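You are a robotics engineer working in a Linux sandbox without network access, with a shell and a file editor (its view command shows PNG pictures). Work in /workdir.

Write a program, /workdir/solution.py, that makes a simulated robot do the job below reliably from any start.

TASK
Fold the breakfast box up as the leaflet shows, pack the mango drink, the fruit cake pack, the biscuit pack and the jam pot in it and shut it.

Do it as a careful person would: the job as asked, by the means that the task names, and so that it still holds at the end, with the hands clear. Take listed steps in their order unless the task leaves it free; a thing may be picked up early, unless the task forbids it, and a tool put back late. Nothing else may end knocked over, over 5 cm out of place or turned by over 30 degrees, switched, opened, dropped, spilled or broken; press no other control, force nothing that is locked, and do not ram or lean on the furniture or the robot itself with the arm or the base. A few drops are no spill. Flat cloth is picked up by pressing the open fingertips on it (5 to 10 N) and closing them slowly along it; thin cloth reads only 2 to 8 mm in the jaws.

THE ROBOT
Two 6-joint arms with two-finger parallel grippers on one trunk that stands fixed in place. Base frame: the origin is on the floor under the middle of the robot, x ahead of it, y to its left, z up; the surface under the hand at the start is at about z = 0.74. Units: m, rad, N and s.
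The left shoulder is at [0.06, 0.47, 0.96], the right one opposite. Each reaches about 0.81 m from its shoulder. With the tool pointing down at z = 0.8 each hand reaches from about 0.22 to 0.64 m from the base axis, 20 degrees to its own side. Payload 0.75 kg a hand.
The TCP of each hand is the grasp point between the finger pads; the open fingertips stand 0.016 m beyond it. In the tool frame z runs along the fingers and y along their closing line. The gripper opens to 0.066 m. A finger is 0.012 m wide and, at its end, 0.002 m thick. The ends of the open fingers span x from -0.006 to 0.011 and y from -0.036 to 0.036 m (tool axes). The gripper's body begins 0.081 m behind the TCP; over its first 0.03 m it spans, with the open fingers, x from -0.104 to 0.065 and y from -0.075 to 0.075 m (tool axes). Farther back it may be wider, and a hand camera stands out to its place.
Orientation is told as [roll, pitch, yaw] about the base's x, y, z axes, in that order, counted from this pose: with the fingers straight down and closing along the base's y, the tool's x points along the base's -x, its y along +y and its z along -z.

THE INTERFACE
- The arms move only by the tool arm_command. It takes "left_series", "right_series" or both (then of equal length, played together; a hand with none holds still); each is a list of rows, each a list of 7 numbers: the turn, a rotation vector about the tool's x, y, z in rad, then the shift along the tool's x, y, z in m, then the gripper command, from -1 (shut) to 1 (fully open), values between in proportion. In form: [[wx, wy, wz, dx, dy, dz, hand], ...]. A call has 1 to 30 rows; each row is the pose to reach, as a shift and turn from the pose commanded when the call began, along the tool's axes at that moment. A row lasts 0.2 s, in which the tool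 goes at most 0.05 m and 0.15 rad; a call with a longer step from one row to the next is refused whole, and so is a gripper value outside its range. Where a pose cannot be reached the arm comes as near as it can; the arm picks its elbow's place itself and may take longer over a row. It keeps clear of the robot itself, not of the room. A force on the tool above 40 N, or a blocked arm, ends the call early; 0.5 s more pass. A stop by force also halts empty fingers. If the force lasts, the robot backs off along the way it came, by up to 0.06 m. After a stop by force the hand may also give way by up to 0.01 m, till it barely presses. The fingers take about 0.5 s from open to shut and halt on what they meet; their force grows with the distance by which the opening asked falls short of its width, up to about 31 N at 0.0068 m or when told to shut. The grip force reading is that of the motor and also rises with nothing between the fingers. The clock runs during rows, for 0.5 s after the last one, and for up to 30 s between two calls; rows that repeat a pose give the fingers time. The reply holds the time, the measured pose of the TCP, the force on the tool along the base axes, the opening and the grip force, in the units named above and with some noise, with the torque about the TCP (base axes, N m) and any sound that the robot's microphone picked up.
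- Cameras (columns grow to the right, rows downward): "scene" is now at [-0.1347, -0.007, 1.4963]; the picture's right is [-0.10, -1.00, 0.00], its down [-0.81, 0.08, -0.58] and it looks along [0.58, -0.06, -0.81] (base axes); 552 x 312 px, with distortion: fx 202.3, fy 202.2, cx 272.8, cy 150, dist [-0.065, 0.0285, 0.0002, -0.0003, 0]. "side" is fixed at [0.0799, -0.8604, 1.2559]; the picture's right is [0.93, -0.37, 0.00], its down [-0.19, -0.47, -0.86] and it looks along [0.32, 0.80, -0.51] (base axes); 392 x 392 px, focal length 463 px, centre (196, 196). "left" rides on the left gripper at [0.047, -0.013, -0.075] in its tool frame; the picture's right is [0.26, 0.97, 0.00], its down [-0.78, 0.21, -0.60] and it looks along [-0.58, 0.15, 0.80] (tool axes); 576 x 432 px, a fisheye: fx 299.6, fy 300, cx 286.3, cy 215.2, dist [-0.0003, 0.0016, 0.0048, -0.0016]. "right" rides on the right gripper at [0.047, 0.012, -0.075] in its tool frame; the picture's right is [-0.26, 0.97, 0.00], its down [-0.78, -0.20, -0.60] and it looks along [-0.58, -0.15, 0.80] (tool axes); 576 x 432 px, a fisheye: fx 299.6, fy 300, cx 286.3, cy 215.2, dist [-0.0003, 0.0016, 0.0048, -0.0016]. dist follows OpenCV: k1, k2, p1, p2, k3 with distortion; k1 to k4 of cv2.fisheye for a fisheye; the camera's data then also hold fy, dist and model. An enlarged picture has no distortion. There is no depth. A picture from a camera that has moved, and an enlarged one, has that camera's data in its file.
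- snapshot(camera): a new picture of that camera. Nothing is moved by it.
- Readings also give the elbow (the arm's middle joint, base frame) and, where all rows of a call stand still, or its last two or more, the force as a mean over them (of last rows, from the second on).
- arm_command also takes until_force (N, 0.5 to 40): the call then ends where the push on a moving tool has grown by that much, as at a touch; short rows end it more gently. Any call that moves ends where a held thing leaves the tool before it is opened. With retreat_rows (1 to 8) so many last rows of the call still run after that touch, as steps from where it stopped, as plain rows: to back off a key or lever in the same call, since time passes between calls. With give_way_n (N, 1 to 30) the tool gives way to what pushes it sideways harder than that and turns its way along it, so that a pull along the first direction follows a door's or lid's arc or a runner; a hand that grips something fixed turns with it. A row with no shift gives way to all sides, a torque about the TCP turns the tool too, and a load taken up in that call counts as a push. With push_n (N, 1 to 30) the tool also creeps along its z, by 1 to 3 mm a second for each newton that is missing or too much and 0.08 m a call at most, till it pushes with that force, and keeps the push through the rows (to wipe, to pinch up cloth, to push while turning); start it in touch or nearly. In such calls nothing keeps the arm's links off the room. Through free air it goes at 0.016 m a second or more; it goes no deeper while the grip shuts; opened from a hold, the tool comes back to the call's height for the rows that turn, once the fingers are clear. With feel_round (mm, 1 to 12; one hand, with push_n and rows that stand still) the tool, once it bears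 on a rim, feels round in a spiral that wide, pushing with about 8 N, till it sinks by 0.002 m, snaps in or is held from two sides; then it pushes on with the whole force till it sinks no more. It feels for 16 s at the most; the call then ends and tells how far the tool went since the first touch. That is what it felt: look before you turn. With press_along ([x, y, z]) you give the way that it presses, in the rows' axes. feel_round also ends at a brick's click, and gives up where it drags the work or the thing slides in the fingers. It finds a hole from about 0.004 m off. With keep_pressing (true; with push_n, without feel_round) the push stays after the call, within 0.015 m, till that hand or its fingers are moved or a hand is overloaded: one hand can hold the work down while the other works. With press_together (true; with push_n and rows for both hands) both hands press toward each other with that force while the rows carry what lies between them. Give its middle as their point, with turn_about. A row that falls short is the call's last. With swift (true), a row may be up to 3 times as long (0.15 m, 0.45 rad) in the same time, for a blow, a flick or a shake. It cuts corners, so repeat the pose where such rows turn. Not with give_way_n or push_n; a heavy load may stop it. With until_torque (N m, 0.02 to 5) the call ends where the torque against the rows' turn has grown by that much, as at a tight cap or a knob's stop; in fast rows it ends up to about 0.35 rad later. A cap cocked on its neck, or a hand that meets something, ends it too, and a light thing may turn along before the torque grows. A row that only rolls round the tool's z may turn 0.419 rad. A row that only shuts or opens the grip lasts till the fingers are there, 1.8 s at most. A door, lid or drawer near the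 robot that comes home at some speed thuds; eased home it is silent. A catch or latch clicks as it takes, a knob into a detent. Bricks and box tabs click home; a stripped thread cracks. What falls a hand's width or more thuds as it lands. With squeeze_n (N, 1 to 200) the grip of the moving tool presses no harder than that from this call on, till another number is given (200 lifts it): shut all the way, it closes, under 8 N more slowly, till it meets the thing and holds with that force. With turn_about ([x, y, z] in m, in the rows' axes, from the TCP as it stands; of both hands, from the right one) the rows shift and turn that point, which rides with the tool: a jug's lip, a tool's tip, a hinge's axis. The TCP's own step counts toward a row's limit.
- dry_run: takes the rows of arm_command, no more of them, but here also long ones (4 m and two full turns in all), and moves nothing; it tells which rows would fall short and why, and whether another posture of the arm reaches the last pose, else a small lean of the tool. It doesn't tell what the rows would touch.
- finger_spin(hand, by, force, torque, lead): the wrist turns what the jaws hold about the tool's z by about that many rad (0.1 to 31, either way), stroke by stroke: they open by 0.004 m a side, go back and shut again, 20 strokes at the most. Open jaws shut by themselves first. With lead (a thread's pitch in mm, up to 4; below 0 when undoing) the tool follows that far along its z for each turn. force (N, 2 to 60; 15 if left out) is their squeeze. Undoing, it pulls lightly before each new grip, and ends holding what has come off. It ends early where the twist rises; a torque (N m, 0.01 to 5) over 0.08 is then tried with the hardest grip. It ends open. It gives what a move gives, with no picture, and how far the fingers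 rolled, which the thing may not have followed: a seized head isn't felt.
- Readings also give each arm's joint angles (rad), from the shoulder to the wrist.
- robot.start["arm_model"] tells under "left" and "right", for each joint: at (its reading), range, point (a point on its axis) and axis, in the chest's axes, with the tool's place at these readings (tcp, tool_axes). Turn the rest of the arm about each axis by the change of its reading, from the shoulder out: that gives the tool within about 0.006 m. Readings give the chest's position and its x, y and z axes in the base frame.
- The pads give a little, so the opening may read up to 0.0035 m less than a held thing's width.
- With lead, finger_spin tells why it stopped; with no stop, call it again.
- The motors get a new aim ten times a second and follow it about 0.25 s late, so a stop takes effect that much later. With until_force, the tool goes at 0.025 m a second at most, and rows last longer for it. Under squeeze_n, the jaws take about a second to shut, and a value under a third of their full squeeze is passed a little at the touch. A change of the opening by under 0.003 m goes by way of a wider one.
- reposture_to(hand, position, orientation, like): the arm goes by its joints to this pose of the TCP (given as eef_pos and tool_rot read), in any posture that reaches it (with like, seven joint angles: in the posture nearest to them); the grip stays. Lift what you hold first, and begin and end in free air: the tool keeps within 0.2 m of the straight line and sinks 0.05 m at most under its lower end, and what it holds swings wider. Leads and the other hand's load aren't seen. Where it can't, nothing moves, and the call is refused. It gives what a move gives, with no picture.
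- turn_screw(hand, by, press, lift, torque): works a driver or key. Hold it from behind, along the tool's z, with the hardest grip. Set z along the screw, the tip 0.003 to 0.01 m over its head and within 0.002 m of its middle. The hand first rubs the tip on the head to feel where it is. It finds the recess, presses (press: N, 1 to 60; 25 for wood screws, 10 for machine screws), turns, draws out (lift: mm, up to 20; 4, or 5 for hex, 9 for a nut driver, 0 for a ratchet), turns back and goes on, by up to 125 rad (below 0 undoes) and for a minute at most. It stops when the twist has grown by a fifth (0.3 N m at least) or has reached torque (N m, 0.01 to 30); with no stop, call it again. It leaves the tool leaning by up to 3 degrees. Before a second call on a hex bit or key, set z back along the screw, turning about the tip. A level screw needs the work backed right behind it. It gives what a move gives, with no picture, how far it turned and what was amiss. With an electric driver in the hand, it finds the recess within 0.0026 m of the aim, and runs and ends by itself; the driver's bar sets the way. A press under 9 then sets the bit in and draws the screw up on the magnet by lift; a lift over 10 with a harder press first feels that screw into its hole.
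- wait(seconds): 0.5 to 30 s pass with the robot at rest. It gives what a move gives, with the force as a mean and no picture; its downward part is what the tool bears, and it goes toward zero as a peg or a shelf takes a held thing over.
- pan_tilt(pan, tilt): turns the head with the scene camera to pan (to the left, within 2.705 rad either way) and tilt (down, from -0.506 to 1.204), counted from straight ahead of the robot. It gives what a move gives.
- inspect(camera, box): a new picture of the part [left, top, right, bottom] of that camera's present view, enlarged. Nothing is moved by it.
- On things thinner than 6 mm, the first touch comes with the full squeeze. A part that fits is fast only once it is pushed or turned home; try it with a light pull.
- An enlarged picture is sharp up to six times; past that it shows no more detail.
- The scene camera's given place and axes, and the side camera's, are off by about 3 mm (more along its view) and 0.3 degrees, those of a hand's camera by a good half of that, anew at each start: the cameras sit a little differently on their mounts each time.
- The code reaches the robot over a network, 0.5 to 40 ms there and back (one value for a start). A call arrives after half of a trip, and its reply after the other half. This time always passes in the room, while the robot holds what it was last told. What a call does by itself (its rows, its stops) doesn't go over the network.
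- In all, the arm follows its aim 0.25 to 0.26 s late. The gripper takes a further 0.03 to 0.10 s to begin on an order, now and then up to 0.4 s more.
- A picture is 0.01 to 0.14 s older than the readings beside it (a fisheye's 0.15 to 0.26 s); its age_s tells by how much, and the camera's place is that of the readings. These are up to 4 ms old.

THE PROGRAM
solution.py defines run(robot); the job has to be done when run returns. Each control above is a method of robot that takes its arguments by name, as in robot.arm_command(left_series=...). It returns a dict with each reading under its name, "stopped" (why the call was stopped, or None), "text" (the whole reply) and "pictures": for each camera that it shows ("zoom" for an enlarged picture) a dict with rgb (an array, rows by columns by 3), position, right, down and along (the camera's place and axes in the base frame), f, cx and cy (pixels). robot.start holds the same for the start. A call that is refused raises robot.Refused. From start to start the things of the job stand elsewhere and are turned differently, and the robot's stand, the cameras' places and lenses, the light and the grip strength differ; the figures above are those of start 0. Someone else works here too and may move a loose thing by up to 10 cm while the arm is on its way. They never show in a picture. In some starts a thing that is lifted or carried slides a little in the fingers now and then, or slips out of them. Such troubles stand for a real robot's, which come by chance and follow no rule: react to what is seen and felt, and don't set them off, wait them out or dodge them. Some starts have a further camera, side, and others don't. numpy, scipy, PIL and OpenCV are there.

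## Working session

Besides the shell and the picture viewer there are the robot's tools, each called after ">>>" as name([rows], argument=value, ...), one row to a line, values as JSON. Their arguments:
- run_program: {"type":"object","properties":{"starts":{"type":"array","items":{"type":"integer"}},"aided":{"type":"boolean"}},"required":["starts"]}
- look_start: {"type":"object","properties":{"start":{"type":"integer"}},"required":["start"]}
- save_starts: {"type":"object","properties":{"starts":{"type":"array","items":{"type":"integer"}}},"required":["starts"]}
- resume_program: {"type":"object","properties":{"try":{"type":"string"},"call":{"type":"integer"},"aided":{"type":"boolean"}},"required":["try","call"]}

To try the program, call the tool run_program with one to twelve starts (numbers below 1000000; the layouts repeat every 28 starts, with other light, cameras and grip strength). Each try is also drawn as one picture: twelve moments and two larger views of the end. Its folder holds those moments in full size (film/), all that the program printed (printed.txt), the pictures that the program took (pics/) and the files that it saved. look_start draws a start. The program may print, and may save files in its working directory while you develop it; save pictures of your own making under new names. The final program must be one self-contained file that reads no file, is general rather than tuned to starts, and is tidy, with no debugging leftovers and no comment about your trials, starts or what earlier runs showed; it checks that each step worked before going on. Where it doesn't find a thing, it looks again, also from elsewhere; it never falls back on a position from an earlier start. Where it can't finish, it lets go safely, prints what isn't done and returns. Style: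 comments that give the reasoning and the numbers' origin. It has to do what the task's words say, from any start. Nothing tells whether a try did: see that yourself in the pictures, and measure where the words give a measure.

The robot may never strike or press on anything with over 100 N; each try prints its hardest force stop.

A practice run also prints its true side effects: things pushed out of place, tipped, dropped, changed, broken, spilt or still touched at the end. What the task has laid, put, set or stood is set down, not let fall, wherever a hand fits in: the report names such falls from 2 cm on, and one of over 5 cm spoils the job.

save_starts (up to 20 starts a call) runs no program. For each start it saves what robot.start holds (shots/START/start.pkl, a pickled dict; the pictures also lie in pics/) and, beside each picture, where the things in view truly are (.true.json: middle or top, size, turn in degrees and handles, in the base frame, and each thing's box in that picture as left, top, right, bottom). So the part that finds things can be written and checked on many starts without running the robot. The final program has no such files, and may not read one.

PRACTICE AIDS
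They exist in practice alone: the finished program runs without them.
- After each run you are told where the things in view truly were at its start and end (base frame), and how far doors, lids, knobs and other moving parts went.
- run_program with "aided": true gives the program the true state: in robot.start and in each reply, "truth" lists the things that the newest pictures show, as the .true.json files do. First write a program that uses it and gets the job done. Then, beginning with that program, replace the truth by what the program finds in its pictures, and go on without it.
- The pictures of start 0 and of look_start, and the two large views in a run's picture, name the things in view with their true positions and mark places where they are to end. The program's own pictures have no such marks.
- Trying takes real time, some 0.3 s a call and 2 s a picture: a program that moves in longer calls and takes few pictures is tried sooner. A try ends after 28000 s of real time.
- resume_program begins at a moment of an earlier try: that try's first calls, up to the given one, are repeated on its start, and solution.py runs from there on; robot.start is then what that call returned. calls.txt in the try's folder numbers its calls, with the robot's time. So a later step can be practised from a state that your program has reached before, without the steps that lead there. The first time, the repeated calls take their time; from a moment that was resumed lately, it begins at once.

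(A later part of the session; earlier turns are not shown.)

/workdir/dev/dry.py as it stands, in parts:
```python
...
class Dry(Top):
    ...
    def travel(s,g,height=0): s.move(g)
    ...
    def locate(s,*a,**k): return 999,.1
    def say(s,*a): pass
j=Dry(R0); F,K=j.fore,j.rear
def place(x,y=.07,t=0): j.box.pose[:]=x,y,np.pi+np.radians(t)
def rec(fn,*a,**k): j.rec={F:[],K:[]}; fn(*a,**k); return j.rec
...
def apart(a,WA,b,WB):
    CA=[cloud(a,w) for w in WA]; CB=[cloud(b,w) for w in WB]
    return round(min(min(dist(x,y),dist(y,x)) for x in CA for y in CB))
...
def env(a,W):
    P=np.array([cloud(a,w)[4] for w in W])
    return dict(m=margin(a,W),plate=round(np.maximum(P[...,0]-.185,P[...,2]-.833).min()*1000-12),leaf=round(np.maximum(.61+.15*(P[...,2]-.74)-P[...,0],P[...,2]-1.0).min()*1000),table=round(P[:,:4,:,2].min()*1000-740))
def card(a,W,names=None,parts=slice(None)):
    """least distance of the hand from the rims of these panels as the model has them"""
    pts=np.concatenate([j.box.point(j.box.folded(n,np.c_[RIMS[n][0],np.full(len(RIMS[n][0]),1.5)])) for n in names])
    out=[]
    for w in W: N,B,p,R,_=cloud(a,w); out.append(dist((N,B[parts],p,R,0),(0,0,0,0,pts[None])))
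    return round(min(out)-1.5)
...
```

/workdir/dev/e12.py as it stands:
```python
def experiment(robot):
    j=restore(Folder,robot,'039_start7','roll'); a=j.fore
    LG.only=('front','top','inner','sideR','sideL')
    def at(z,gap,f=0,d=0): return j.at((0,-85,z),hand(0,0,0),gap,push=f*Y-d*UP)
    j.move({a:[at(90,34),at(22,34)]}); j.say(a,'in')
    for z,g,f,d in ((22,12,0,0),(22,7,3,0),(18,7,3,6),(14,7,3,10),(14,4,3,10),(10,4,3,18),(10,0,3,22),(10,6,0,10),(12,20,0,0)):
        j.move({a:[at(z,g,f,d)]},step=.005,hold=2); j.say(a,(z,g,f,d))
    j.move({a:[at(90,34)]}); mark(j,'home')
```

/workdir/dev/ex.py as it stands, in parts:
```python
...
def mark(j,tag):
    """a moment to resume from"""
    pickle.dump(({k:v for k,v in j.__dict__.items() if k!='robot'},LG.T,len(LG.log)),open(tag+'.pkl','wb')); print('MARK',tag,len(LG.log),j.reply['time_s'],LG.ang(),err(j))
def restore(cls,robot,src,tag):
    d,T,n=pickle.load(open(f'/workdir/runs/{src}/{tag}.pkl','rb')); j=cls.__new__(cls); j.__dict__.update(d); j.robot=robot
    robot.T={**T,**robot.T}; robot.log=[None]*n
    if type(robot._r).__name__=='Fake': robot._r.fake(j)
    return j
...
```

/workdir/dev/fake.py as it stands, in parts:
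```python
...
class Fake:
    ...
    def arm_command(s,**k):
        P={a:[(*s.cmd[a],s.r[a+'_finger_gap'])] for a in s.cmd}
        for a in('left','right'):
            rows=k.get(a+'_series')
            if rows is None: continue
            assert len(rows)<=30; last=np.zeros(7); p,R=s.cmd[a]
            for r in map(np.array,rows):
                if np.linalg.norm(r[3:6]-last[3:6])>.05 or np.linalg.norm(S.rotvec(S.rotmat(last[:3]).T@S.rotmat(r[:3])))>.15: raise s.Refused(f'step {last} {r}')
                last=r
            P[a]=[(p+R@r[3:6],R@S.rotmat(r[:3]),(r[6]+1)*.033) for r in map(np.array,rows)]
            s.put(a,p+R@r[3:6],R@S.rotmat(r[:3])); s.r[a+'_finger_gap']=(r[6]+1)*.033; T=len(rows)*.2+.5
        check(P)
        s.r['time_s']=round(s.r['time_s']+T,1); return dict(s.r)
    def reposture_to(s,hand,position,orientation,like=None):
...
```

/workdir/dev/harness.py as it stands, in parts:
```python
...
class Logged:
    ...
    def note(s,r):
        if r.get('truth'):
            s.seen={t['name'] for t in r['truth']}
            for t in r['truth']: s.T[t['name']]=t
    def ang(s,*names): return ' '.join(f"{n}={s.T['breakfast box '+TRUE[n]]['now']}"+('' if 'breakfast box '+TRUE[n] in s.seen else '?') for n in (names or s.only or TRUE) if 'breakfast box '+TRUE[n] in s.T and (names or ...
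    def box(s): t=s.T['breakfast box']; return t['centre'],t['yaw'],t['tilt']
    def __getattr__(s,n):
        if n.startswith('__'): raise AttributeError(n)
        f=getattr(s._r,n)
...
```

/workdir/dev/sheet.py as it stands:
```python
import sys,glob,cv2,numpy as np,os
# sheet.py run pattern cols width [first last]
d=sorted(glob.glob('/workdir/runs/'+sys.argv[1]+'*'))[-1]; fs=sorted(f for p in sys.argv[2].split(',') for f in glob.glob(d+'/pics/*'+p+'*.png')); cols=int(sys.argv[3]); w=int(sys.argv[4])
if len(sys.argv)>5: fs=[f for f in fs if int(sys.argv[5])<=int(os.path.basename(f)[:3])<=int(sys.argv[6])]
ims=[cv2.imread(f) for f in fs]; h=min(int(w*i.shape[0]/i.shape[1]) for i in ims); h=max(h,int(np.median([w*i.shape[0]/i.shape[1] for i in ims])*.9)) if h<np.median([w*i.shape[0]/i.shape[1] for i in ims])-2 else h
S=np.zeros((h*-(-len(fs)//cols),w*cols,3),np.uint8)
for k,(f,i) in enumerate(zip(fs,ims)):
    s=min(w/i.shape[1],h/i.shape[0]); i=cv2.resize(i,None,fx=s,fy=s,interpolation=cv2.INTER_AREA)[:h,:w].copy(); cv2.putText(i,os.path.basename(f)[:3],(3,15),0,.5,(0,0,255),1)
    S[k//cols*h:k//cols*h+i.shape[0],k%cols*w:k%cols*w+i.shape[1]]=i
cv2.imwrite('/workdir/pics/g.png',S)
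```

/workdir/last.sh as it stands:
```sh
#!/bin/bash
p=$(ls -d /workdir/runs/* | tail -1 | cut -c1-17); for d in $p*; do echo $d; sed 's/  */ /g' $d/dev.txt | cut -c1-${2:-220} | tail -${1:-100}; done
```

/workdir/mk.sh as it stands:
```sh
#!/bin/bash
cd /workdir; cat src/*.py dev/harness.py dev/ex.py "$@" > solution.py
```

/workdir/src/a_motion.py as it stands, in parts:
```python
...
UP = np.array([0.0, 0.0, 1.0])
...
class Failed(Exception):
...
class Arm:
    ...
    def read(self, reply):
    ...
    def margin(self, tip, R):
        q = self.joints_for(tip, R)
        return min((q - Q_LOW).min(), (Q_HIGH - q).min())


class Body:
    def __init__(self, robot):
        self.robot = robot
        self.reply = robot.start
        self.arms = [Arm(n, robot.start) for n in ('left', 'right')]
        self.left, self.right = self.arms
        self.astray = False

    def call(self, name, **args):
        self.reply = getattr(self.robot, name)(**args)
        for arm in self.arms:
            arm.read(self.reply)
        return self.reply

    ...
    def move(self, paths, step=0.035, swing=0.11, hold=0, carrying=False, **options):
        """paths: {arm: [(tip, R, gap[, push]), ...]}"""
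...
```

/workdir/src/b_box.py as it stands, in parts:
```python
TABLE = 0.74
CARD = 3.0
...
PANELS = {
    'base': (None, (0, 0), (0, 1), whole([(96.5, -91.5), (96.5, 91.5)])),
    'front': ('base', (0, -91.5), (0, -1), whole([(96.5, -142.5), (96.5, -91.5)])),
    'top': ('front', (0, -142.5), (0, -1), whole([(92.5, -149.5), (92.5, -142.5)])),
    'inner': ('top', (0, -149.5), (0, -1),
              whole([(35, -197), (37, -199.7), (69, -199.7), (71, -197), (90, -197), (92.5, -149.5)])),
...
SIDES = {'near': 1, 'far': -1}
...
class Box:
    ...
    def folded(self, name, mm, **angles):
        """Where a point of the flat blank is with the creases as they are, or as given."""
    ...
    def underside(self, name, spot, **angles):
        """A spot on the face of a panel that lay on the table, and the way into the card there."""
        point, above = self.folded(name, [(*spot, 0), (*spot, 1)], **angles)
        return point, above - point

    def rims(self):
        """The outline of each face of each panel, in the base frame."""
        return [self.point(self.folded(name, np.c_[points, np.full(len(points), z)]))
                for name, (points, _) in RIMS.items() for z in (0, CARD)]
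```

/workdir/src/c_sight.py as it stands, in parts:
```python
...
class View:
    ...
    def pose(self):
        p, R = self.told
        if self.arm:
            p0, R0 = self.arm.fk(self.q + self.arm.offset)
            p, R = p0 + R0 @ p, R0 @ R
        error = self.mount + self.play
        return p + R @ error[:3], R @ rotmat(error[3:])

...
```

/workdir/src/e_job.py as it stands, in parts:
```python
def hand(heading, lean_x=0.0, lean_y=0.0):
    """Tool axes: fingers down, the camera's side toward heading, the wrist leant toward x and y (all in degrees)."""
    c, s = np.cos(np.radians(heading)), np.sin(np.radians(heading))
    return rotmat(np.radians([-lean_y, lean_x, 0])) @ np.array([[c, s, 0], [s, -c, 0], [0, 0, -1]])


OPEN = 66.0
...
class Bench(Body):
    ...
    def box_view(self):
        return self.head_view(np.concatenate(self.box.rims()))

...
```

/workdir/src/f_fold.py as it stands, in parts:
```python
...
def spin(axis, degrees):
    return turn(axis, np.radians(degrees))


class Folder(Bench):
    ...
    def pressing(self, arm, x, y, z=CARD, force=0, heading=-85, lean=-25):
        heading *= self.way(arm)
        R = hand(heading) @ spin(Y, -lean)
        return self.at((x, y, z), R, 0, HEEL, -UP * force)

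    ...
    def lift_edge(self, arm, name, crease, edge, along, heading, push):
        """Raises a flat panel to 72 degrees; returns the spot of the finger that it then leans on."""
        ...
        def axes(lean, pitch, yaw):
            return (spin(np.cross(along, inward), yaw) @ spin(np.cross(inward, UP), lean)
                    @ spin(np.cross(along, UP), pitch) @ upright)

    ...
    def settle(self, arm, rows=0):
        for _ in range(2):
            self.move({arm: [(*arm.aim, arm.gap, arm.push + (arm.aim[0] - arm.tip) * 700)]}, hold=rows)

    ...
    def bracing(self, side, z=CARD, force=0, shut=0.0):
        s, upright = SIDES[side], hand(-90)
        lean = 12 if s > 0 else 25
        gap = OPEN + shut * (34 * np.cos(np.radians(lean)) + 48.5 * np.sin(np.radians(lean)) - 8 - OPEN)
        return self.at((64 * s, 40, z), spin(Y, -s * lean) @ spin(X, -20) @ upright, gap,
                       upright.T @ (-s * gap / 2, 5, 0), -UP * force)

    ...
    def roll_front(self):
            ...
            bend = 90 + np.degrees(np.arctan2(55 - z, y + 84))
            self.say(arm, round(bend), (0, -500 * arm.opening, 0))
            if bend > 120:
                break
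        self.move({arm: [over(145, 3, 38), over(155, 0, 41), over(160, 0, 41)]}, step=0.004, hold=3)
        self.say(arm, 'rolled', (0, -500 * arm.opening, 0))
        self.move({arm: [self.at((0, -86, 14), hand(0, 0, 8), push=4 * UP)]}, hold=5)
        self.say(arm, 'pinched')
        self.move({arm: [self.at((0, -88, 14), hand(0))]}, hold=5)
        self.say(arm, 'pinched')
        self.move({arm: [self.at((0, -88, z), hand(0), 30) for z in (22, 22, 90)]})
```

```bash
cd /workdir
python3 - <<'E'
import re
p='/workdir/src/f_fold.py'; s=open(p).read()
i=s.index("        self.move({arm: [self.at((0, -88, 14), hand(0))]}, hold=5)")
s=s[:i]+'''        self.seat_tabs()

    def seat_tabs(self):
        arm = self.fore

        def pinch(z, gap, force=0):
            return self.at((0, -87, z), hand(0), gap, push=3 * Y - force * UP)

        for _ in range(4):
            self.move({arm: [pinch(24, 12), pinch(24, 4)]}, step=0.005, hold=3)
            self.move({arm: [pinch(16, 4, 10), pinch(11, 4, 18)]}, step=0.004, hold=3)
            self.say(arm, 'seated')
            if self.clicks >= 2:
                break
        else:
            raise Failed('the tabs do not click into their slots')
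        self.move({arm: [pinch(11, 30), pinch(22, 30)]})
        self.box.angles.update({'front': 90, 'top': 82, 'inner': 98, 'near side': 89, 'far side': 89,
                                'near front ear': 90, 'far front ear': 90})
'''
open(p,'w').write(s)
p='/workdir/src/a_motion.py'; s=open(p).read()
s=s.replace("class Body:\n","class Body:\n    clicks = 0\n\n").replace("""        self.reply = getattr(self.robot, name)(**args)
""","""        self.reply = getattr(self.robot, name)(**args)
        self.clicks += str(self.reply.get('heard')).count('click')
""")
open(p,'w').write(s)
E
cat > src/g_lid.py <<'E'


class LidFolder(Folder):
    def on_wall(self, z=20, gap=0, tilt=0, force=0):
        R, pivot = spin(X, tilt), np.array([0, -93, 0])
        return self.at(pivot + R @ (0, 5, z), R @ hand(0), gap, push=-force * UP)

    def grip_wall(self):
        arm = self.fore
        self.travel({arm: [self.on_wall(90, 44)], self.rear: [self.at((0, 330, 200), hand(0))]}, height=self.headroom())
        self.locate(arm)
        self.move({arm: [self.on_wall(20, 44), self.on_wall()]}, hold=3)

    def release_wall(self):
        self.move({self.fore: [self.on_wall(z, 44) for z in (20, 20, 20, 90)]})

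    def headroom(self):
        return (np.concatenate(self.box.rims())[:, 2].max() - TABLE) * 1000 + 30

    def carry(self, x, y, turned):
        box = self.box
        goal = np.array([x, y * box.mirror, np.radians(90 + (90 + turned) * box.mirror)])
        goal[2] += np.round((box.pose[2] - goal[2]) / (2 * np.pi)) * 2 * np.pi
        box.pose[:] = goal
        self.move({self.fore: [self.on_wall()]}, step=0.015, swing=0.05, hold=1)

    def raise_lid(self):
        arm = self.rear

        def under(y, z, lean=40):
            return self.at((0, y, z), hand(0, 0, lean), 30, (0, 17, 0))

        self.move({self.fore: [self.on_wall(tilt=12)], arm: [under(385, 150), under(385, 40)]}, swing=0.05)
        self.say(arm, 'tilted')
        self.move({arm: [under(350, 30), under(325, 34)]}, step=0.015)
        self.move({self.fore: [self.on_wall(force=3)]}, swing=0.05)
        self.say(arm, 'level')
        arc = [(12, 236), (25, 240), (40, 240), (55, 235), (70, 225), (85, 210), (98, 200)]
        self.move({arm: [under(91.5 + r * np.cos(np.radians(a)), r * np.sin(np.radians(a))) for a, r in arc]}, step=0.02, hold=3)
        self.say(arm, 'upright')
        self.move({arm: [under(200, 190), under(320, 190)]})
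        self.box.angles.update(back=42)

    def hold_lid(self, x, y, force=26, **style):
        arm, box = self.fore, self.box
        path = []
        for share, up, press in ((1, 25, 0), (0.75, 0, 2), (0.5, 0, 3), (0.25, 0, 4), (0, 0, 8), (0, 0, force)):
            point, normal = box.underside('lid', (x, y), back=share * box.angles['back'], lid=0)
            path.append(self.pressing(arm, *(point + normal * (CARD + up)), press, **style))
        self.travel({arm: path[:1]})
        self.move({arm: path[1:]}, step=0.012)
        box.angles.update(back=0, lid=0)

    def release_lid(self):
        arm = self.fore
        tip, R = arm.aim
        B = self.box.axes() / 1000
        self.move({arm: [(tip + B @ (0, y, z), R, 0) for y, z in ((0, 0), (-5, 25), (-20, 55), (-50, 90))]}, step=0.015)
        self.box.angles.update(back=22)

    def fold_wing(self, side, y=270, pitch=1, heading=90):
        s, name, arm = SIDES[side], side + ' wing', self.rear
        face = self.lift_edge(arm, name, name, (134 * s, y), pitch * Y, heading, 11)

        def behind(angle, radius=32, force=0):
            point, normal = self.box.underside(name, ((92 + radius) * s, y), **{name: angle})
            return self.at(point, hand(heading, 0, 12), OPEN, face, normal * force)

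        self.move({arm: [behind(92, force=5)]}, step=0.015)
        self.box.angles[name] = 88
        self.locate(creases=[name])
        self.move({arm: [behind(angle, force=6) for angle in (115, 138, 160)]}, step=0.012)
        self.settle(arm, 10)
        self.say(arm, 'over', face)
        self.move({arm: [behind(130), behind(100), behind(70), behind(70, 70)]}, step=0.02)
        self.box.angles[name] = 92

    def fold_flap(self):
        arm = self.rear
        face = self.lift_edge(arm, 'flap', 'flap', (0, 356), X, 0, 11)

        def behind(angle, radius=30, force=0):
            point, normal = self.box.underside('flap', (0, 315.6 + radius), flap=angle)
            return self.at(point, hand(0, 0, 10), OPEN, face, normal * force)

        self.move({arm: [behind(92, force=5), behind(110, force=6)]}, step=0.012)
        self.settle(arm, 3)
        self.say(arm, 'over', face)
        self.move({arm: [behind(80), behind(45), behind(45, 70)]}, step=0.02)
        self.box.angles['flap'] = 62
E
./mk.sh dev/e12.py; cat > dev/d2.py <<'E'
from dry import *
j.box.angles.update({'front':90,'top':82,'inner':98,**{s+n:90 for s in SIDES for n in(' side',' back ear',' front ear')}})
walls=[n for n in PANELS if 'side' in n or 'ear' in n]
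for side,x,Yb,t in (('far',.38,.165,-10),('far',.385,.165,0),('near',.44,.16,0)):
    place(x,Yb,t); s=SIDES[side]; out=[]
    for y in (250,280):
      for p in(1,-1):
        for h in(90,-90):
            j.box.angles.update({side+' wing':0,'back':0})
            W=rec(j.fold_wing,side,y,p,h)[K]; e=env(K,W)
            if e['m']<.0: continue
            Ws=[W[i] for i in(0,4,9,11,14,18,19,22)]
            best=[]
            for fy in (180,200):
              for fh,fl in((-85,-25),(-85,-35),(-60,-30),(-110,-30),(90,25),(90,35)):
                H=j.pressing(F,-25*s,fy,heading=fh,lean=fl)
                if margin(F,[H])>.03 and card(F,[H],walls)>4: best.append((apart(K,Ws,F,[H]),fy,fh,fl))
            print(side,t,y,p,h,{k:float(v) for k,v in e.items()},[max([b for b in best if b[1]==fy],default=None) for fy in(180,200)])
E
sed -i 's/    def say(s,\*a): pass/    def say(s,*a): pass\n    def settle(s,*a): pass\n    def where(s,arm,spot=(0,0,0)): return s.box.local(arm.aim[0]+arm.aim[1]@np.multiply(spot,[1,s.box.mirror,1])\/1000)/' dev/dry.py; cd dev && time python3 d2.py
```

```text
far -10 250 -1 90 {'m': 0.11, 'plate': 85.0, 'leaf': 80.0, 'table': 58.0} [(-4, 180, -85, -35), (-10, 200, -85, -25)]
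far -10 250 -1 -90 {'m': 0.12, 'plate': 84.0, 'leaf': 81.0, 'table': 53.0} [(18, 180, -85, -35), (5, 200, -85, -25)]
far -10 280 -1 90 {'m': 0.2, 'plate': 79.0, 'leaf': 85.0, 'table': 58.0} [(12, 180, -85, -35), (4, 200, 90, 25)]
far -10 280 -1 -90 {'m': 0.21, 'plate': 79.0, 'leaf': 86.0, 'table': 53.0} [(42, 180, -85, -35), (17, 200, -85, -25)]
near 0 250 1 90 {'m': 0.26, 'plate': 26.0, 'leaf': 140.0, 'table': 53.0} [(4, 180, 90, 35), (3, 200, 90, 35)]
near 0 280 1 90 {'m': 0.32, 'plate': 26.0, 'leaf': 140.0, 'table': 53.0} [(7, 180, -110, -30), (4, 200, 90, 35)]
real	0m2.610s
user	0m1.266s
sys	0m0.138s
```

```bash
cd /workdir
python3 - <<'E'
p='/workdir/src/g_lid.py'; s=open(p).read()
i=s.index("    def hold_lid")
s=s[:i]+'''    def clamping(self, name, spot, upright, gap=0, out=0, **angles):
        """The fingertips on either side of a spot of the lid's panels; upright: the hand's axes when these stand up."""
        origin, *ends = self.box.folded(name, np.r_[np.zeros((1, 3)), np.eye(3)] + (*spot, CARD / 2), lid=0, **angles)
        R = (ends - origin).T @ spin(X, -90) @ upright
        return self.at(origin - out * R[:, 2], R, gap)

    def catch(self, name, spot, upright, back):
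        """Comes down round the end of the sloping lid, leads it up to the angle back and grips it."""
        arm, box = self.rear, self.box
        R = spin(X, back - 90) @ upright

        def around(angle, out=0):
            return self.at(box.folded(name, (*spot, CARD / 2), back=angle) - out * R[:, 2], R, OPEN)

        slope = box.angles['back']
        self.travel({arm: [around(slope, 60), around(slope)]}, height=self.headroom())
        self.say(arm, 'around')
        self.move({arm: [around((slope + back) / 2)] + [self.clamping(name, spot, upright, gap, back=back)
                                                       for gap in (OPEN, 45, 25, 10, 0)]}, step=0.02, hold=2)
        self.say(arm, 'caught')

    def fold_wing(self, side, back=75, tilt=25):
        s, name, arm = SIDES[side], side + ' wing', self.rear
        grip = name, (116 * s, 279), hand(90 + 90 * s, tilt * s)

        def bent(angle, gap=0, out=0):
            return self.clamping(*grip, gap, out, **{'back': back, name: angle})

        self.catch(*grip, back)
        self.move({arm: [bent(angle) for angle in range(15, 151, 15)]}, swing=0.135, hold=20)
        self.say(arm, 'over')
        self.move({arm: [bent(angle) for angle in (130, 110, 88)] + [bent(88, 30)] * 3 + [bent(88, 30, 50)]}, swing=0.135)
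        self.box.angles[name] = 85

    def fold_flap(self):
        arm = self.rear
        grip = 'flap', (0, 328), hand(0)

        def bent(back, angle, gap=0, out=0):
            return self.clamping(*grip, gap, out, back=back, flap=angle)

        self.catch(*grip, 72)
        self.move({arm: [bent(*state) for state in ((62, 25), (48, 50), (33, 72), (20, 92), (10, 110))]}, step=0.02, hold=8)
        self.say(arm, 'over')
        self.move({arm: [bent(22, 64)] + [bent(22, 64, 30)] * 3 + [bent(22, 64, 30, 60)]}, step=0.02)
        self.box.angles.update(back=22, flap=62)
'''
open(p,'w').write(s)
E
./mk.sh dev/e12.py; cat > dev/d2.py <<'E'
from dry import *
j.box.angles.update({'front':90,'top':82,'inner':98,**{s+n:90 for s in SIDES for n in(' side',' back ear',' front ear')}})
for x in (.385,.41):
  for Yb in (.06,.02,-.02,-.06):
   for t in (0,-12):
    place(x,Yb,t); o=[]
    j.box.angles.update({'back':0,'flap':0,'near wing':0,'far wing':0}); R=rec(j.raise_lid); o+=['F',margin(F,R[F]),'raise',margin(K,R[K])]
    for side in SIDES:
        o.append(side)
        for b in (60,72,84):
            j.box.angles.update({'back':45,side+' wing':0}); o.append(margin(K,rec(j.fold_wing,side,b)[K]))
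    o+=['flap',margin(K,rec(j.fold_flap)[K])]
    print(x,Yb,t,*o)
E
cd dev && python3 d2.py
```

```text
0.385 0.06 0 F 0.43 raise 0.5 near -0.08 0.2 -0.3 far -0.3 -0.3 -0.3 flap 0.47
0.385 0.06 -12 F 0.44 raise 0.33 near 0.25 0.38 -0.3 far 0.42 -0.3 -0.3 flap 0.53
0.385 0.02 0 F 0.4 raise 0.54 near -0.13 0.15 0.1 far 0.05 -0.3 -0.3 flap 0.54
0.385 0.02 -12 F 0.36 raise 0.33 near 0.21 0.4 -0.11 far 0.4 0.01 -0.3 flap 0.55
0.385 -0.02 0 F 0.31 raise 0.56 near -0.18 0.11 0.24 far 0.21 -0.3 -0.3 flap 0.6
0.385 -0.02 -12 F 0.27 raise 0.35 near 0.18 0.37 0.15 far 0.35 0.31 -0.3 flap 0.53
0.385 -0.06 0 F 0.2 raise 0.59 near -0.23 0.08 0.33 far 0.2 -0.05 -0.3 flap 0.61
0.385 -0.06 -12 F 0.15 raise 0.38 near 0.14 0.32 0.26 far 0.31 0.37 -0.3 flap 0.53
0.41 0.06 0 F 0.43 raise 0.53 near -0.12 0.17 -0.3 far -0.3 -0.3 -0.3 flap 0.42
0.41 0.06 -12 F 0.39 raise 0.36 near 0.19 0.34 -0.3 far 0.31 -0.3 -0.3 flap 0.49
0.41 0.02 0 F 0.36 raise 0.58 near -0.17 0.12 0.03 far -0.3 -0.3 -0.3 flap 0.49
0.41 0.02 -12 F 0.31 raise 0.37 near 0.15 0.35 -0.3 far 0.4 -0.3 -0.3 flap 0.56
0.41 -0.02 0 F 0.26 raise 0.57 near -0.17 0.08 0.21 far -0.3 -0.3 -0.3 flap 0.55
0.41 -0.02 -12 F 0.21 raise 0.39 near 0.11 0.31 0.1 far 0.36 0.07 -0.3 flap 0.56
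0.41 -0.06 0 F 0.14 raise 0.56 near -0.07 0.05 0.3 far -0.07 -0.3 -0.3 flap 0.6
0.41 -0.06 -12 F 0.07 raise 0.42 near 0.05 0.28 0.23 far 0.33 0.28 -0.3 flap 0.55
```

```bash
cd /workdir && cat > dev/e12.py <<'E'
def experiment(robot):
    j=restore(LidFolder,robot,'039_start7','roll'); a=j.fore; k=j.rear
    LG.only=('front','top','inner','sideR','sideL')
    j.move({a:[j.on_wall(90,34),j.on_wall(24,34)]}); j.seat_tabs()
    j.move({a:[j.on_wall()]},hold=2)
    j.move({k:[j.bracing('far',6,0,1)]+[j.bracing('far',6)]*2+[j.bracing('far',90)]}); j.say(a,'free')
    LG.only=('back','lid','flap','wingR','wingL','earBR','earBL')
    j.travel({k:[j.at((0,385,150),hand(0,0,20))]}); j.locate(); j.say(a,'loc')
    j.raise_lid(); j.carry(.39,.02,-12); j.box_view(); mark(j,'up')
    for side,b in (('near',68),('far',58)):
        j.box.angles['back']=LG.T['breakfast box back wall']['now']
        j.fold_wing(side,b); j.box_view(); mark(j,side)
    j.box.angles['back']=LG.T['breakfast box back wall']['now']
    j.fold_flap(); j.box_view(); mark(j,'flap')
E
./mk.sh dev/e12.py && CL=14 python3 dev/fake.py 7
```

```text
7 | sim time | 302.2 | lines | 5 | experiment:1062 seat_tabs:899 Error Failed('the tabs do not click into their slots')
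```

```bash
cd /workdir && sed -i "s/s.r\['time_s'\]=round(s.r\['time_s'\]+T,1); return dict(s.r)/s.r['time_s']=round(s.r['time_s']+T,1); s.r['heard']='click'; return dict(s.r)/" dev/fake.py && CL=14 python3 dev/fake.py 7
```

```text
7 | sim time | 376.1 | lines | 51
    send:207<travel:587<catch:961 plate -76 rbracket
    send:207<catch:963<fold_wing:974 plate -59 rbracket
```

>>> resume_program(try="039_start7", call=150, aided=true)

```text
start 7: the program ran to its end; ended at 291 s after 4 calls; force stops 1, the hardest at 40 N; side effects: none; picture: runs/043_start7/film.png
truly, at the start (base frame, m): breakfast box middle [0.462, 0.07, 0.741], turned -175.0 degrees; mango drink middle [0.319, 0.318, 0.756], turned 78.0 degrees; breakfast box inside top [0.462, 0.068, 0.743], turned -175.0 degrees; fruit cake pack middle [0.329, 0.442, 0.756], turned -48.0 degrees; biscuit pack middle [0.327, -0.371, 0.753], turned -134.0 degrees; jam pot middle [0.445, -0.479, 0.757], turned 174.0 degrees; breakfast box inner wall middle [0.446, 0.244, 0.741], turned to -0.0 degrees (shut 90.0, open 0.0); breakfast box wall top middle [0.448, 0.215, 0.741], turned to -0.0 degrees (shut 90.0, open 0.0); breakfast box front wall middle [0.451, 0.187, 0.741], turned to -0.0 degrees (shut 90.0, open 0.0); breakfast box right lid wing middle [0.373, -0.172, 0.741], turned to 0.0 degrees (shut 90.0, open 0.0); breakfast box right back ear middle [0.352, -0.058, 0.741], turned to 0.0 degrees (shut 90.0, open 0.0); breakfast box right front ear middle [0.329, 0.175, 0.741], turned to -0.0 degrees (shut 90.0, open 0.0); breakfast box left front ear middle [0.572, 0.198, 0.741], turned to -0.0 degrees (shut 90.0, open 0.0); breakfast box lid middle [0.484, -0.158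, 0.741], turned to 0.0 degrees (shut 90.0, open 0.0); breakfast box back wall middle [0.473, -0.047, 0.741], turned to -0.0 degrees (shut 90.0, open 0.0); breakfast box right side middle [0.341, 0.058, 0.741], turned to 0.0 degrees (shut 90.0, open 0.0)
truly, at the end (base frame, m): breakfast box middle [0.431, 0.017, 0.741], turned 178.0 degrees; mango drink middle [0.319, 0.318, 0.756], turned 78.0 degrees; breakfast box inside top [0.431, 0.016, 0.743], turned 178.0 degrees; fruit cake pack middle [0.329, 0.442, 0.756], turned -48.0 degrees; biscuit pack middle [0.326, -0.372, 0.753], turned -132.0 degrees; jam pot middle [0.445, -0.479, 0.757], turned 174.0 degrees; breakfast box front wall middle [0.433, 0.109, 0.767], turned to 89.5 degrees (shut 90.0, open 0.0); breakfast box inner wall middle [0.433, 0.102, 0.769], turned to 99.8 degrees (shut 90.0, open 0.0); breakfast box wall top middle [0.433, 0.106, 0.793], turned to 79.3 degrees (shut 90.0, open 0.0); breakfast box left side middle [0.527, 0.015, 0.767], turned to 90.2 degrees (shut 90.0, open 0.0); breakfast box left back ear middle [0.496, -0.072, 0.767], turned to 92.2 degrees (shut 90.0, open 0.0); breakfast box right front ear middle [0.365, 0.108, 0.768], turned to 89.6 degrees (shut 90.0, open 0.0); breakfast box left front ear middle [0.5, 0.104, 0.767], turned to 89.6 degrees (shut 90.0, open 0.0); breakfast box back wall middle [0.428, -0.1, 0.742], turned to 0.1 degrees (shut 90.0, open 0.0); breakfast box right side middle [0.334, 0.02, 0.767], turned to 88.8 degrees (shut 90.0, open 0.0); breakfast box right back ear middle [0.36, -0.068, 0.768], turned to 91.0 degrees (shut 90.0, open 0.0)
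truly, parts that move: breakfast box inner wall turns from 90 (shut) to 0 (open) degrees: -0 at the start, -0 to 110 on the way, 99.8 at the end; breakfast box wall top turns from 90 (shut) to 0 (open) degrees: -0 at the start, -0 to 79.6 on the way, 79.3 at the end; breakfast box front wall turns from 90 (shut) to 0 (open) degrees: -0 at the start, -0 to 90.3 on the way, 89.5 at the end; breakfast box right lid wing turns from 90 (shut) to 0 (open) degrees: 0 at the start, 0 to 0 on the way, 0 at the end; breakfast box right back ear turns from 90 (shut) to 0 (open) degrees: 0 at the start, 0 to 91.1 on the way, 91 at the end; breakfast box right front ear turns from 90 (shut) to 0 (open) degrees: -0 at the start, -0 to 89.9 on the way, 89.6 at the end; breakfast box left front ear turns from 90 (shut) to 0 (open) degrees: -0 at the start, -0 to 89.8 on the way, 89.6 at the end; breakfast box lid turns from 90 (shut) to 0 (open) degrees: 0 at the start, 0 to 0 on the way, 0 at the end
```

```bash
cd /workdir && ./last.sh
```

```text
/workdir/runs/043_start7
 !! 153 {'heard': 'click, click'}
seated 153 290.1 l [ 0.8 -87.2 10.6] F [ 1. -2. 19.] 8.8 front=89.9 top=79.6 inner=100.8 sideR=88.8 sideL=90.2 err[4.2 1.6 0.7]
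 !! 154 row 2 (right hand): the force on the tool passed its limit at 40 N (the readings are from after the stop) 
experiment:1062 seat_tabs:900 move:184 Error Failed('stopped in row 2 (right hand): the force on the tool passed its limit at 40 N (the readings are from after the stop)')
```

```bash
cd /workdir && python3 - <<'E'
import pickle,numpy as np
for run in('039_start7','043_start7'):
    first,log=pickle.load(open(f'runs/{run}/log.pkl','rb'))
    for i,l in enumerate(log):
        if l and 'right_eef_pos' in l[2] and (i%2 or i>148): r=l[2]; print(i+1,r['right_eef_pos'],r['right_contact_force'],r['right_finger_gap'],r['right_finger_force'])
E
```

```text
118 [0.4558, -0.039, 0.7592] [-0.9, 1.8, 20.9] 0.0 19.4
120 [0.5179, -0.0274, 0.7638] [10.9, 8.3, 13.4] 0.0418 0.1
122 [0.5176, -0.0275, 0.7638] [9.3, 8.2, 14.3] 0.0418 0.1
126 [0.5174, -0.0279, 0.7637] [6.8, 4.8, 15.1] 0.0418 0.1
128 [0.5177, -0.0291, 0.764] [4.9, 1.2, 17.5] 0.0422 0.0
130 [0.5175, -0.0294, 0.7641] [4.5, 2.2, 16.7] 0.0422 0.0
132 [0.5173, -0.0294, 0.7641] [4.4, 0.8, 16.8] 0.0422 0.0
134 [0.5173, -0.0294, 0.7641] [3.7, 0.3, 15.8] 0.0422 0.0
136 [0.517, -0.0291, 0.7641] [3.9, -0.5, 15.6] 0.0422 0.2
138 [0.5169, -0.0292, 0.7641] [3.9, 0.0, 15.4] 0.0422 0.1
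142 [0.517, -0.0293, 0.7641] [-1.6, -3.6, 16.5] 0.0422 0.1
144 [0.5169, -0.03, 0.764] [-1.3, -3.3, 16.5] 0.0422 0.1
146 [0.5193, -0.033, 0.7637] [0.5, -4.5, 17.8] 0.0418 0.2
148 [0.5191, -0.0326, 0.7638] [0.9, -3.1, 16.2] 0.0418 0.1
151 [0.5191, -0.0324, 0.7638] [3.2, -0.8, 16.4] 0.0418 0.1
152 [0.517, -0.0304, 0.764] [3.4, -0.2, 16.6] 0.0422 0.0
153 [0.5171, -0.0304, 0.7639] [2.0, -1.1, 16.1] 0.0422 0.1
154 [0.5181, -0.0302, 0.7643] [-0.7, -0.9, 5.4] 0.0445 0.0
```

```bash
cd /workdir && python3 - <<'E'
import pickle,numpy as np
first,log=pickle.load(open(f'runs/043_start7/log.pkl','rb'))
for l in log[-2:]:
    print({k:np.round(v,3).tolist()[:5] for k,v in l[1].items()}); r=l[2]; print({k:r[k] for k in r if k.startswith(('left_eef','left_con','left_fi','stop','time','right_to'))})
E
```

```text
{'left_series': [[-0.004, 0.004, -0.0, 0.002, 0.001, 0.008, -0.879], [-0.013, 0.014, -0.0, 0.004, 0.004, 0.016, -0.879], [-0.022, 0.024, -0.0, 0.007, 0.006, 0.024, -0.879], [-0.028, 0.031, -0.0, 0.009, 0.008, 0.03, -0.879], [-0.035, 0.038, -0.0, 0.011, 0.01, 0.035, -0.879]]}
{'stopped': None, 'time_s': 290.1, 'left_eef_pos': [0.4337, 0.1076, 0.7674], 'left_contact_force': [-0.7, 2.3, 18.6], 'left_finger_gap': 0.0088, 'left_finger_force': 16.5, 'right_tool_rot': [0.389, 0.3, -1.527], 'right_torque': [0.01, 0.2, -0.02]}
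{'left_series': [[0.018, -0.02, 0.0, -0.005, -0.004, -0.012, -0.091], [0.037, -0.04, 0.0, -0.009, -0.009, -0.024, -0.091], [0.067, -0.073, 0.0, -0.014, -0.013, -0.061, -0.091]]}
{'stopped': 'stopped in row 2 (right hand): the force on the tool passed its limit at 40 N (the readings are from after the stop); the commanded pose is now the measured one', 'time_s': 290.9, 'left_eef_pos': [0.431, 0.1108, 0.7595], 'left_contact_force': [-3.2, 3.3, 4.7], 'left_finger_gap': 0.0292, 'left_finger_force': 0.1, 'right_tool_rot': [0.391, 0.304, -1.525], 'right_torque': [-0.11, 0.19, 0.03], 'stops so far': '1, the hardest at 40 N', 'stopped in row 2 (right hand)': 'the force on the tool passed its limit at 40 N (the readings are from after the stop); the commanded pose is now the measured one'}
```

```bash
cd /workdir && python3 - <<'E'
p='/workdir/src/f_fold.py'; s=open(p).read()
i=s.index("    def seat_tabs")
s=s[:i]+'''    def on_wall(self, z=20, gap=0, tilt=0, force=0):
        R, pivot = spin(X, tilt), np.array([0, -93, 0])
        return self.at(pivot + R @ (0, 5, z), R @ hand(0), gap, push=-force * UP)

    def seat_tabs(self):
        arm = self.fore
        self.move({arm: [self.on_wall(24)]}, hold=2)
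        self.move({self.rear: [self.bracing('far', 6, 0, 1)] + [self.bracing('far', z) for z in (6, 6, 90)]
                   + [self.at((0, 300, 120), hand(0))]})
        for _ in range(4):
            self.move({arm: [self.on_wall(24, 4), self.on_wall(18, 4, force=8), self.on_wall(14, 4, force=18)]}, step=0.004, hold=3)
            self.say(arm, 'seated')
            self.move({arm: [self.on_wall(14, 4), self.on_wall(14, 4), self.on_wall(14, 13), self.on_wall(24, 13)]}, hold=1)
            if self.clicks >= 2:
                break
        else:
            raise Failed('the tabs do not click into their slots')
        self.box.angles.update({'front': 90, 'top': 82, 'inner': 98, 'near side': 89, 'far side': 89,
                                'near front ear': 90, 'far front ear': 90})
'''
open(p,'w').write(s)
p='/workdir/src/g_lid.py'; s=open(p).read()
i=s.index("    def on_wall"); k=s.index("    def grip_wall")
open(p,'w').write(s[:i]+s[k:])
p='/workdir/dev/e12.py'; s=open(p).read()
s=s.replace("""    j.move({a:[j.on_wall()]},hold=2)
    j.move({k:[j.bracing('far',6,0,1)]+[j.bracing('far',6)]*2+[j.bracing('far',90)]}); j.say(a,'free')
""","    j.move({a:[j.on_wall(24,44)]},hold=1); j.locate(); j.move({a:[j.on_wall(20,44),j.on_wall()]},hold=3)\n").replace("j.locate(); j.say(a,'loc')","j.say(a,'loc')")
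open(p,'w').write(s)
E
./mk.sh dev/e12.py && CL=14 python3 dev/fake.py 7
```

```text
7 | sim time | 378.7 | lines | 52
    send:207<travel:587<catch:959 plate -76 rbracket
    send:207<catch:961<fold_wing:972 plate -59 rbracket
```

>>> resume_program(try="039_start7", call=150, aided=true)

```text
start 7: the program ran to its end; ended at 326 s after 20 calls; force stops 0; side effects: hk box front is still touched; hk box inner is still touched; picture: runs/044_start7/film.png
truly, at the start (base frame, m): breakfast box middle [0.462, 0.07, 0.741], turned -175.0 degrees; mango drink middle [0.319, 0.318, 0.756], turned 78.0 degrees; breakfast box inside top [0.462, 0.068, 0.743], turned -175.0 degrees; fruit cake pack middle [0.329, 0.442, 0.756], turned -48.0 degrees; biscuit pack middle [0.327, -0.371, 0.753], turned -134.0 degrees; jam pot middle [0.445, -0.479, 0.757], turned 174.0 degrees; breakfast box inner wall middle [0.446, 0.244, 0.741], turned to -0.0 degrees (shut 90.0, open 0.0); breakfast box wall top middle [0.448, 0.215, 0.741], turned to -0.0 degrees (shut 90.0, open 0.0); breakfast box front wall middle [0.451, 0.187, 0.741], turned to -0.0 degrees (shut 90.0, open 0.0); breakfast box right lid wing middle [0.373, -0.172, 0.741], turned to 0.0 degrees (shut 90.0, open 0.0); breakfast box right back ear middle [0.352, -0.058, 0.741], turned to 0.0 degrees (shut 90.0, open 0.0); breakfast box right front ear middle [0.329, 0.175, 0.741], turned to -0.0 degrees (shut 90.0, open 0.0); breakfast box left front ear middle [0.572, 0.198, 0.741], turned to -0.0 degrees (shut 90.0, open 0.0); breakfast box lid middle [0.484, -0.158, 0.741], turned to 0.0 degrees (shut 90.0, open 0.0); breakfast box back wall middle [0.473, -0.047, 0.741], turned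 to -0.0 degrees (shut 90.0, open 0.0); breakfast box right side middle [0.341, 0.058, 0.741], turned to 0.0 degrees (shut 90.0, open 0.0)
truly, at the end (base frame, m): breakfast box middle [0.386, 0.019, 0.742], turned 168.0 degrees; mango drink middle [0.319, 0.318, 0.756], turned 78.0 degrees; breakfast box inside top [0.385, 0.018, 0.743], turned 168.0 degrees; fruit cake pack middle [0.329, 0.442, 0.756], turned -48.0 degrees; biscuit pack middle [0.324, -0.373, 0.753], turned -131.0 degrees; jam pot middle [0.445, -0.479, 0.757], turned 174.0 degrees; breakfast box wall top middle [0.404, 0.106, 0.793], turned to 80.6 degrees (shut 90.0, open 0.0); breakfast box inner wall middle [0.403, 0.103, 0.769], turned to 99.8 degrees (shut 90.0, open 0.0); breakfast box front wall middle [0.405, 0.109, 0.768], turned to 89.6 degrees (shut 90.0, open 0.0); breakfast box left front ear middle [0.47, 0.092, 0.768], turned to 89.6 degrees (shut 90.0, open 0.0); breakfast box right front ear middle [0.338, 0.12, 0.768], turned to 89.6 degrees (shut 90.0, open 0.0); breakfast box right lid wing middle [0.231, -0.172, 0.8], turned to 0.0 degrees (shut 90.0, open 0.0); breakfast box lid flap middle [0.321, -0.285, 0.85], turned to 1.0 degrees (shut 90.0, open 0.0); breakfast box left side middle [0.48, -0.001, 0.767], turned to 89.1 degrees (shut 90.0, open 0.0); breakfast box right side middle [0.291, 0.039, 0.767], turned to 88.8 degrees (shut 90.0, open 0.0); breakfast box lid middle [0.341, -0.192, 0.799], turned to 9.6 degrees (shut 90.0, open 0.0)
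truly, parts that move: breakfast box inner wall turns from 90 (shut) to 0 (open) degrees: -0 at the start, -0 to 109.8 on the way, 99.8 at the end; breakfast box wall top turns from 90 (shut) to 0 (open) degrees: -0 at the start, -0 to 80.6 on the way, 80.6 at the end; breakfast box front wall turns from 90 (shut) to 0 (open) degrees: -0 at the start, -0 to 90.5 on the way, 89.6 at the end; breakfast box right lid wing turns from 90 (shut) to 0 (open) degrees: 0 at the start, 0 to 0 on the way, 0 at the end; breakfast box right back ear turns from 90 (shut) to 0 (open) degrees: 0 at the start, 0 to 91.1 on the way, 90.9 at the end; breakfast box right front ear turns from 90 (shut) to 0 (open) degrees: -0 at the start, -0 to 90 on the way, 89.6 at the end; breakfast box left front ear turns from 90 (shut) to 0 (open) degrees: -0 at the start, -0 to 90 on the way, 89.6 at the end; breakfast box lid turns from 90 (shut) to 0 (open) degrees: 0 at the start, -0.9 to 34.6 on the way, 9.6 at the end
```

```bash
cd /workdir && ./last.sh
```

```text
/workdir/runs/044_start7
 !! 155 {'heard': 'click, click'}
seated 155 295.9 l [ 0.8 -86.9 15.9] F [-3. 4. 20.] 8.8 front=89.6 top=80.4 inner=100.0 sideR=88.8 sideL=89.2 err[5.2 2.4 1.3]
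loc 160 303.2 l [ -1.1 -86.2 25.2] F [ 1. 0. 11.] 8.5 earBR=90.9 earBL=92.2 err[ 5. 2.5 -0. ]
tilted 161 306.0 r [ -1.3 396.1 29.3] F [4. 1. 3.] 29.9 earBR=90.9? earBL=92.2 err[4.6 1.3 0.2] tilt 11
level 163 309.3 r [ -3.4 337.9 24.7] F [ 2. 3. -3.] 29.6 lid=9.3 flap=1.0 earBR=90.9? earBL=92.2? err[-0.3 -7.2 0.4]
upright 165 315.5 r [ 0.1 77.7 187.4] F [ 5. 5. -1.] 29.9 lid=34.6 flap=1.3 earBR=90.9? earBL=92.2? err[ 0.8 -4.5 0.5]
MARK up 168 319.2 lid=11.7? flap=1.2 earBR=90.9? earBL=92.1 err[ 2.6 0.6 -0.3]
 !! 170 {'right hand out of reach, approached as far as the arm can': "row 10 (row 10: the arm would meet the robot's body; short by 0.005 m and 0.07 rad)"}
experiment:1067 fold_wing:972 catch:959 travel:587 move:184 Error Failed('right hand out of reach, approached as far as the arm can')
```

```bash
cd /workdir && python3 - <<'E'
import pickle,numpy as np
first,log=pickle.load(open(f'runs/044_start7/log.pkl','rb'))
for i,l in enumerate(log):
    if l and i>158:
        T={t['name'][14:]:t for t in l[2].get('truth',[])}
        print(i+1,l[0],*[(n,T[n].get('now'),T[n].get('pivot') or T[n]['centre']) for n in('','back wall','lid','lid flap') if n in T])
E
python3 dev/sheet.py 044 zoom 2 480
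```

```text
160 arm_command ('', None, [0.445, -0.479, 0.757]) ('lid flap', 0.0, [0.419, -0.297, 0.742])
161 arm_command ('', None, [0.445, -0.479, 0.757]) ('lid', -0.9, [0.425, -0.12, 0.785]) ('lid flap', 0.0, [0.419, -0.292, 0.809])
162 arm_command ('', None, [0.445, -0.479, 0.757]) ('lid', -0.7, [0.429, -0.113, 0.783]) ('lid flap', 0.0, [0.422, -0.284, 0.811])
163 arm_command ('', None, [0.445, -0.479, 0.757]) ('lid', 9.3, [0.428, -0.114, 0.75]) ('lid flap', 1.0, [0.422, -0.278, 0.805])
164 arm_command ('', None, [0.445, -0.479, 0.757]) ('lid', 34.6, [0.429, -0.091, 0.786]) ('lid flap', 1.4, [0.429, -0.074, 0.958])
165 arm_command ('', None, [0.445, -0.479, 0.757]) ('lid', 34.6, [0.429, -0.084, 0.789]) ('lid flap', 1.3, [0.431, -0.04, 0.957])
166 arm_command ('', None, [0.445, -0.479, 0.757]) ('lid', 11.7, [0.428, -0.114, 0.76]) ('lid flap', 1.2, [0.422, -0.259, 0.855])
167 arm_command ('', None, [0.445, -0.479, 0.757]) ('lid flap', 1.2, [0.33, -0.258, 0.856])
168 inspect ('', None, [0.445, -0.479, 0.757]) ('lid flap', 1.2, [0.33, -0.258, 0.856])
169 arm_command ('', None, [0.445, -0.479, 0.757]) ('lid', 9.6, [0.357, -0.118, 0.758]) ('lid flap', 1.0, [0.326, -0.267, 0.84])
170 arm_command ('', None, [0.445, -0.479, 0.757]) ('lid', 9.6, [0.357, -0.118, 0.758]) ('lid flap', 1.0, [0.325, -0.267, 0.839])
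```

View /workdir/pics/g.png

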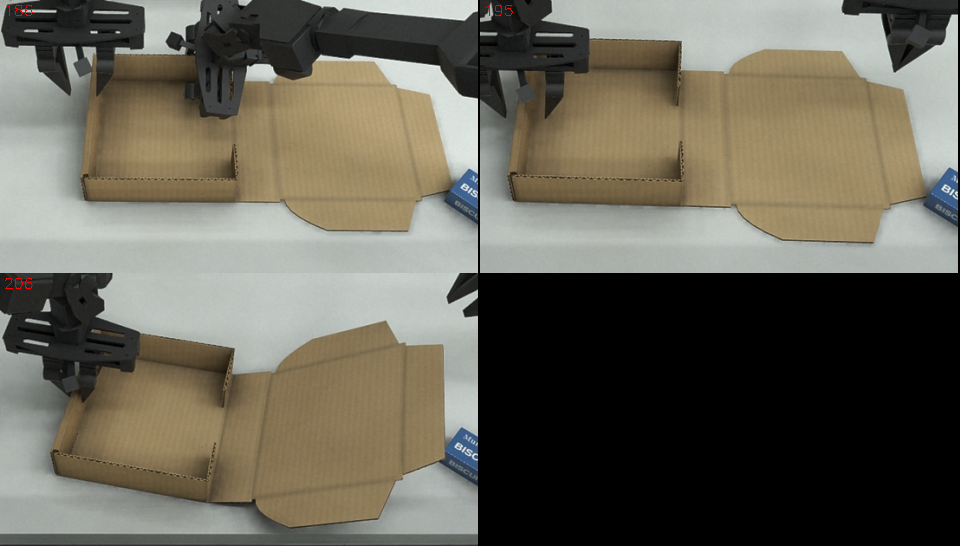

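```bash
cd /workdir && python3 - <<'E'
p='/workdir/src/g_lid.py'; s=open(p).read()
i=s.index("        self.move({self.fore: [self.on_wall(tilt=12)]"); k=s.index("    def clamping")
s=s[:i]+'''        self.move({self.fore: [self.on_wall(tilt=8)], arm: [under(385, 150), under(380, 30)]}, swing=0.05)
        self.say(arm, 'tilted')
        self.move({arm: [under(360, 18), under(335, 18)]}, step=0.015)
        self.move({self.fore: [self.on_wall()]}, swing=0.05)
        self.say(arm, 'level')
        arc = [(91.5 + r * np.cos(np.radians(a)), r * np.sin(np.radians(a))) for a, r in
               ((12, 240), (25, 238), (40, 235), (55, 228), (70, 215), (85, 195), (100, 170), (117, 143))]
        self.move({arm: [under(*point) for point in arc]}, step=0.025, hold=3)
        self.say(arm, 'upright')
        self.move({arm: [under(*point) for point in arc[:0:-1]] + [under(340, 110), under(340, 240, 20)]})
        self.box.angles.update(back=26, lid=11)

'''+s[k:]
s=s.replace("lid=0, **angles","**angles").replace("R = spin(X, back - 90) @ upright","R = spin(X, back + box.angles['lid'] - 90) @ upright")
s=s.replace("self.catch(*grip, 72)","self.catch(*grip, 62)").replace("((62, 25), (48, 50), (33, 72), (20, 92), (10, 110))","((52, 25), (40, 50), (28, 72), (18, 92), (10, 110))")
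open(p,'w').write(s)
p='/workdir/dev/e12.py'; s=open(p).read()
s=s.replace("        j.box.angles['back']=LG.T['breakfast box back wall']['now']\n","").replace("    j.box.angles['back']=LG.T['breakfast box back wall']['now']\n","").replace("('near',68),('far',58)","('near',57),('far',47)")
open(p,'w').write(s)
p='/workdir/dev/harness.py'; s=open(p).read()
s=s.replace("""            for t in r['truth']: s.T[t['name']]=t
""","""            for t in r['truth']: s.T[t['name']]=t
            b='breakfast box back wall'
            if b not in s.seen and {'breakfast box lid','breakfast box'}<=s.seen:
                B=s.T['breakfast box']; d=np.subtract(s.T['breakfast box lid']['pivot'],B['centre']); s.T[b]=dict(now=round(float(np.degrees(np.arctan2(d[2],np.hypot(*d[:2])-.0915)))))
""")
open(p,'w').write(s)
E
./mk.sh dev/e12.py && CL=14 python3 dev/fake.py 7
```

```text
7 | sim time | 374.3 | lines | 50
    send:207<travel:587<catch:960 plate 4 rf1+
    send:207<catch:962<fold_wing:973 plate 8 rf1+
```

```bash
cd /workdir && sed -i "s/j.carry(.39,.02,-12); //; s/for side,b in (('near',57),('far',47)):/for side,b,x in (('near',56,.42),('far',47,.39)):\n        j.carry(x,.01,-12)/" dev/e12.py && ./mk.sh dev/e12.py && CL=14 python3 dev/fake.py 7
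```

```text
7 | sim time | 375.4 | lines | 51
```

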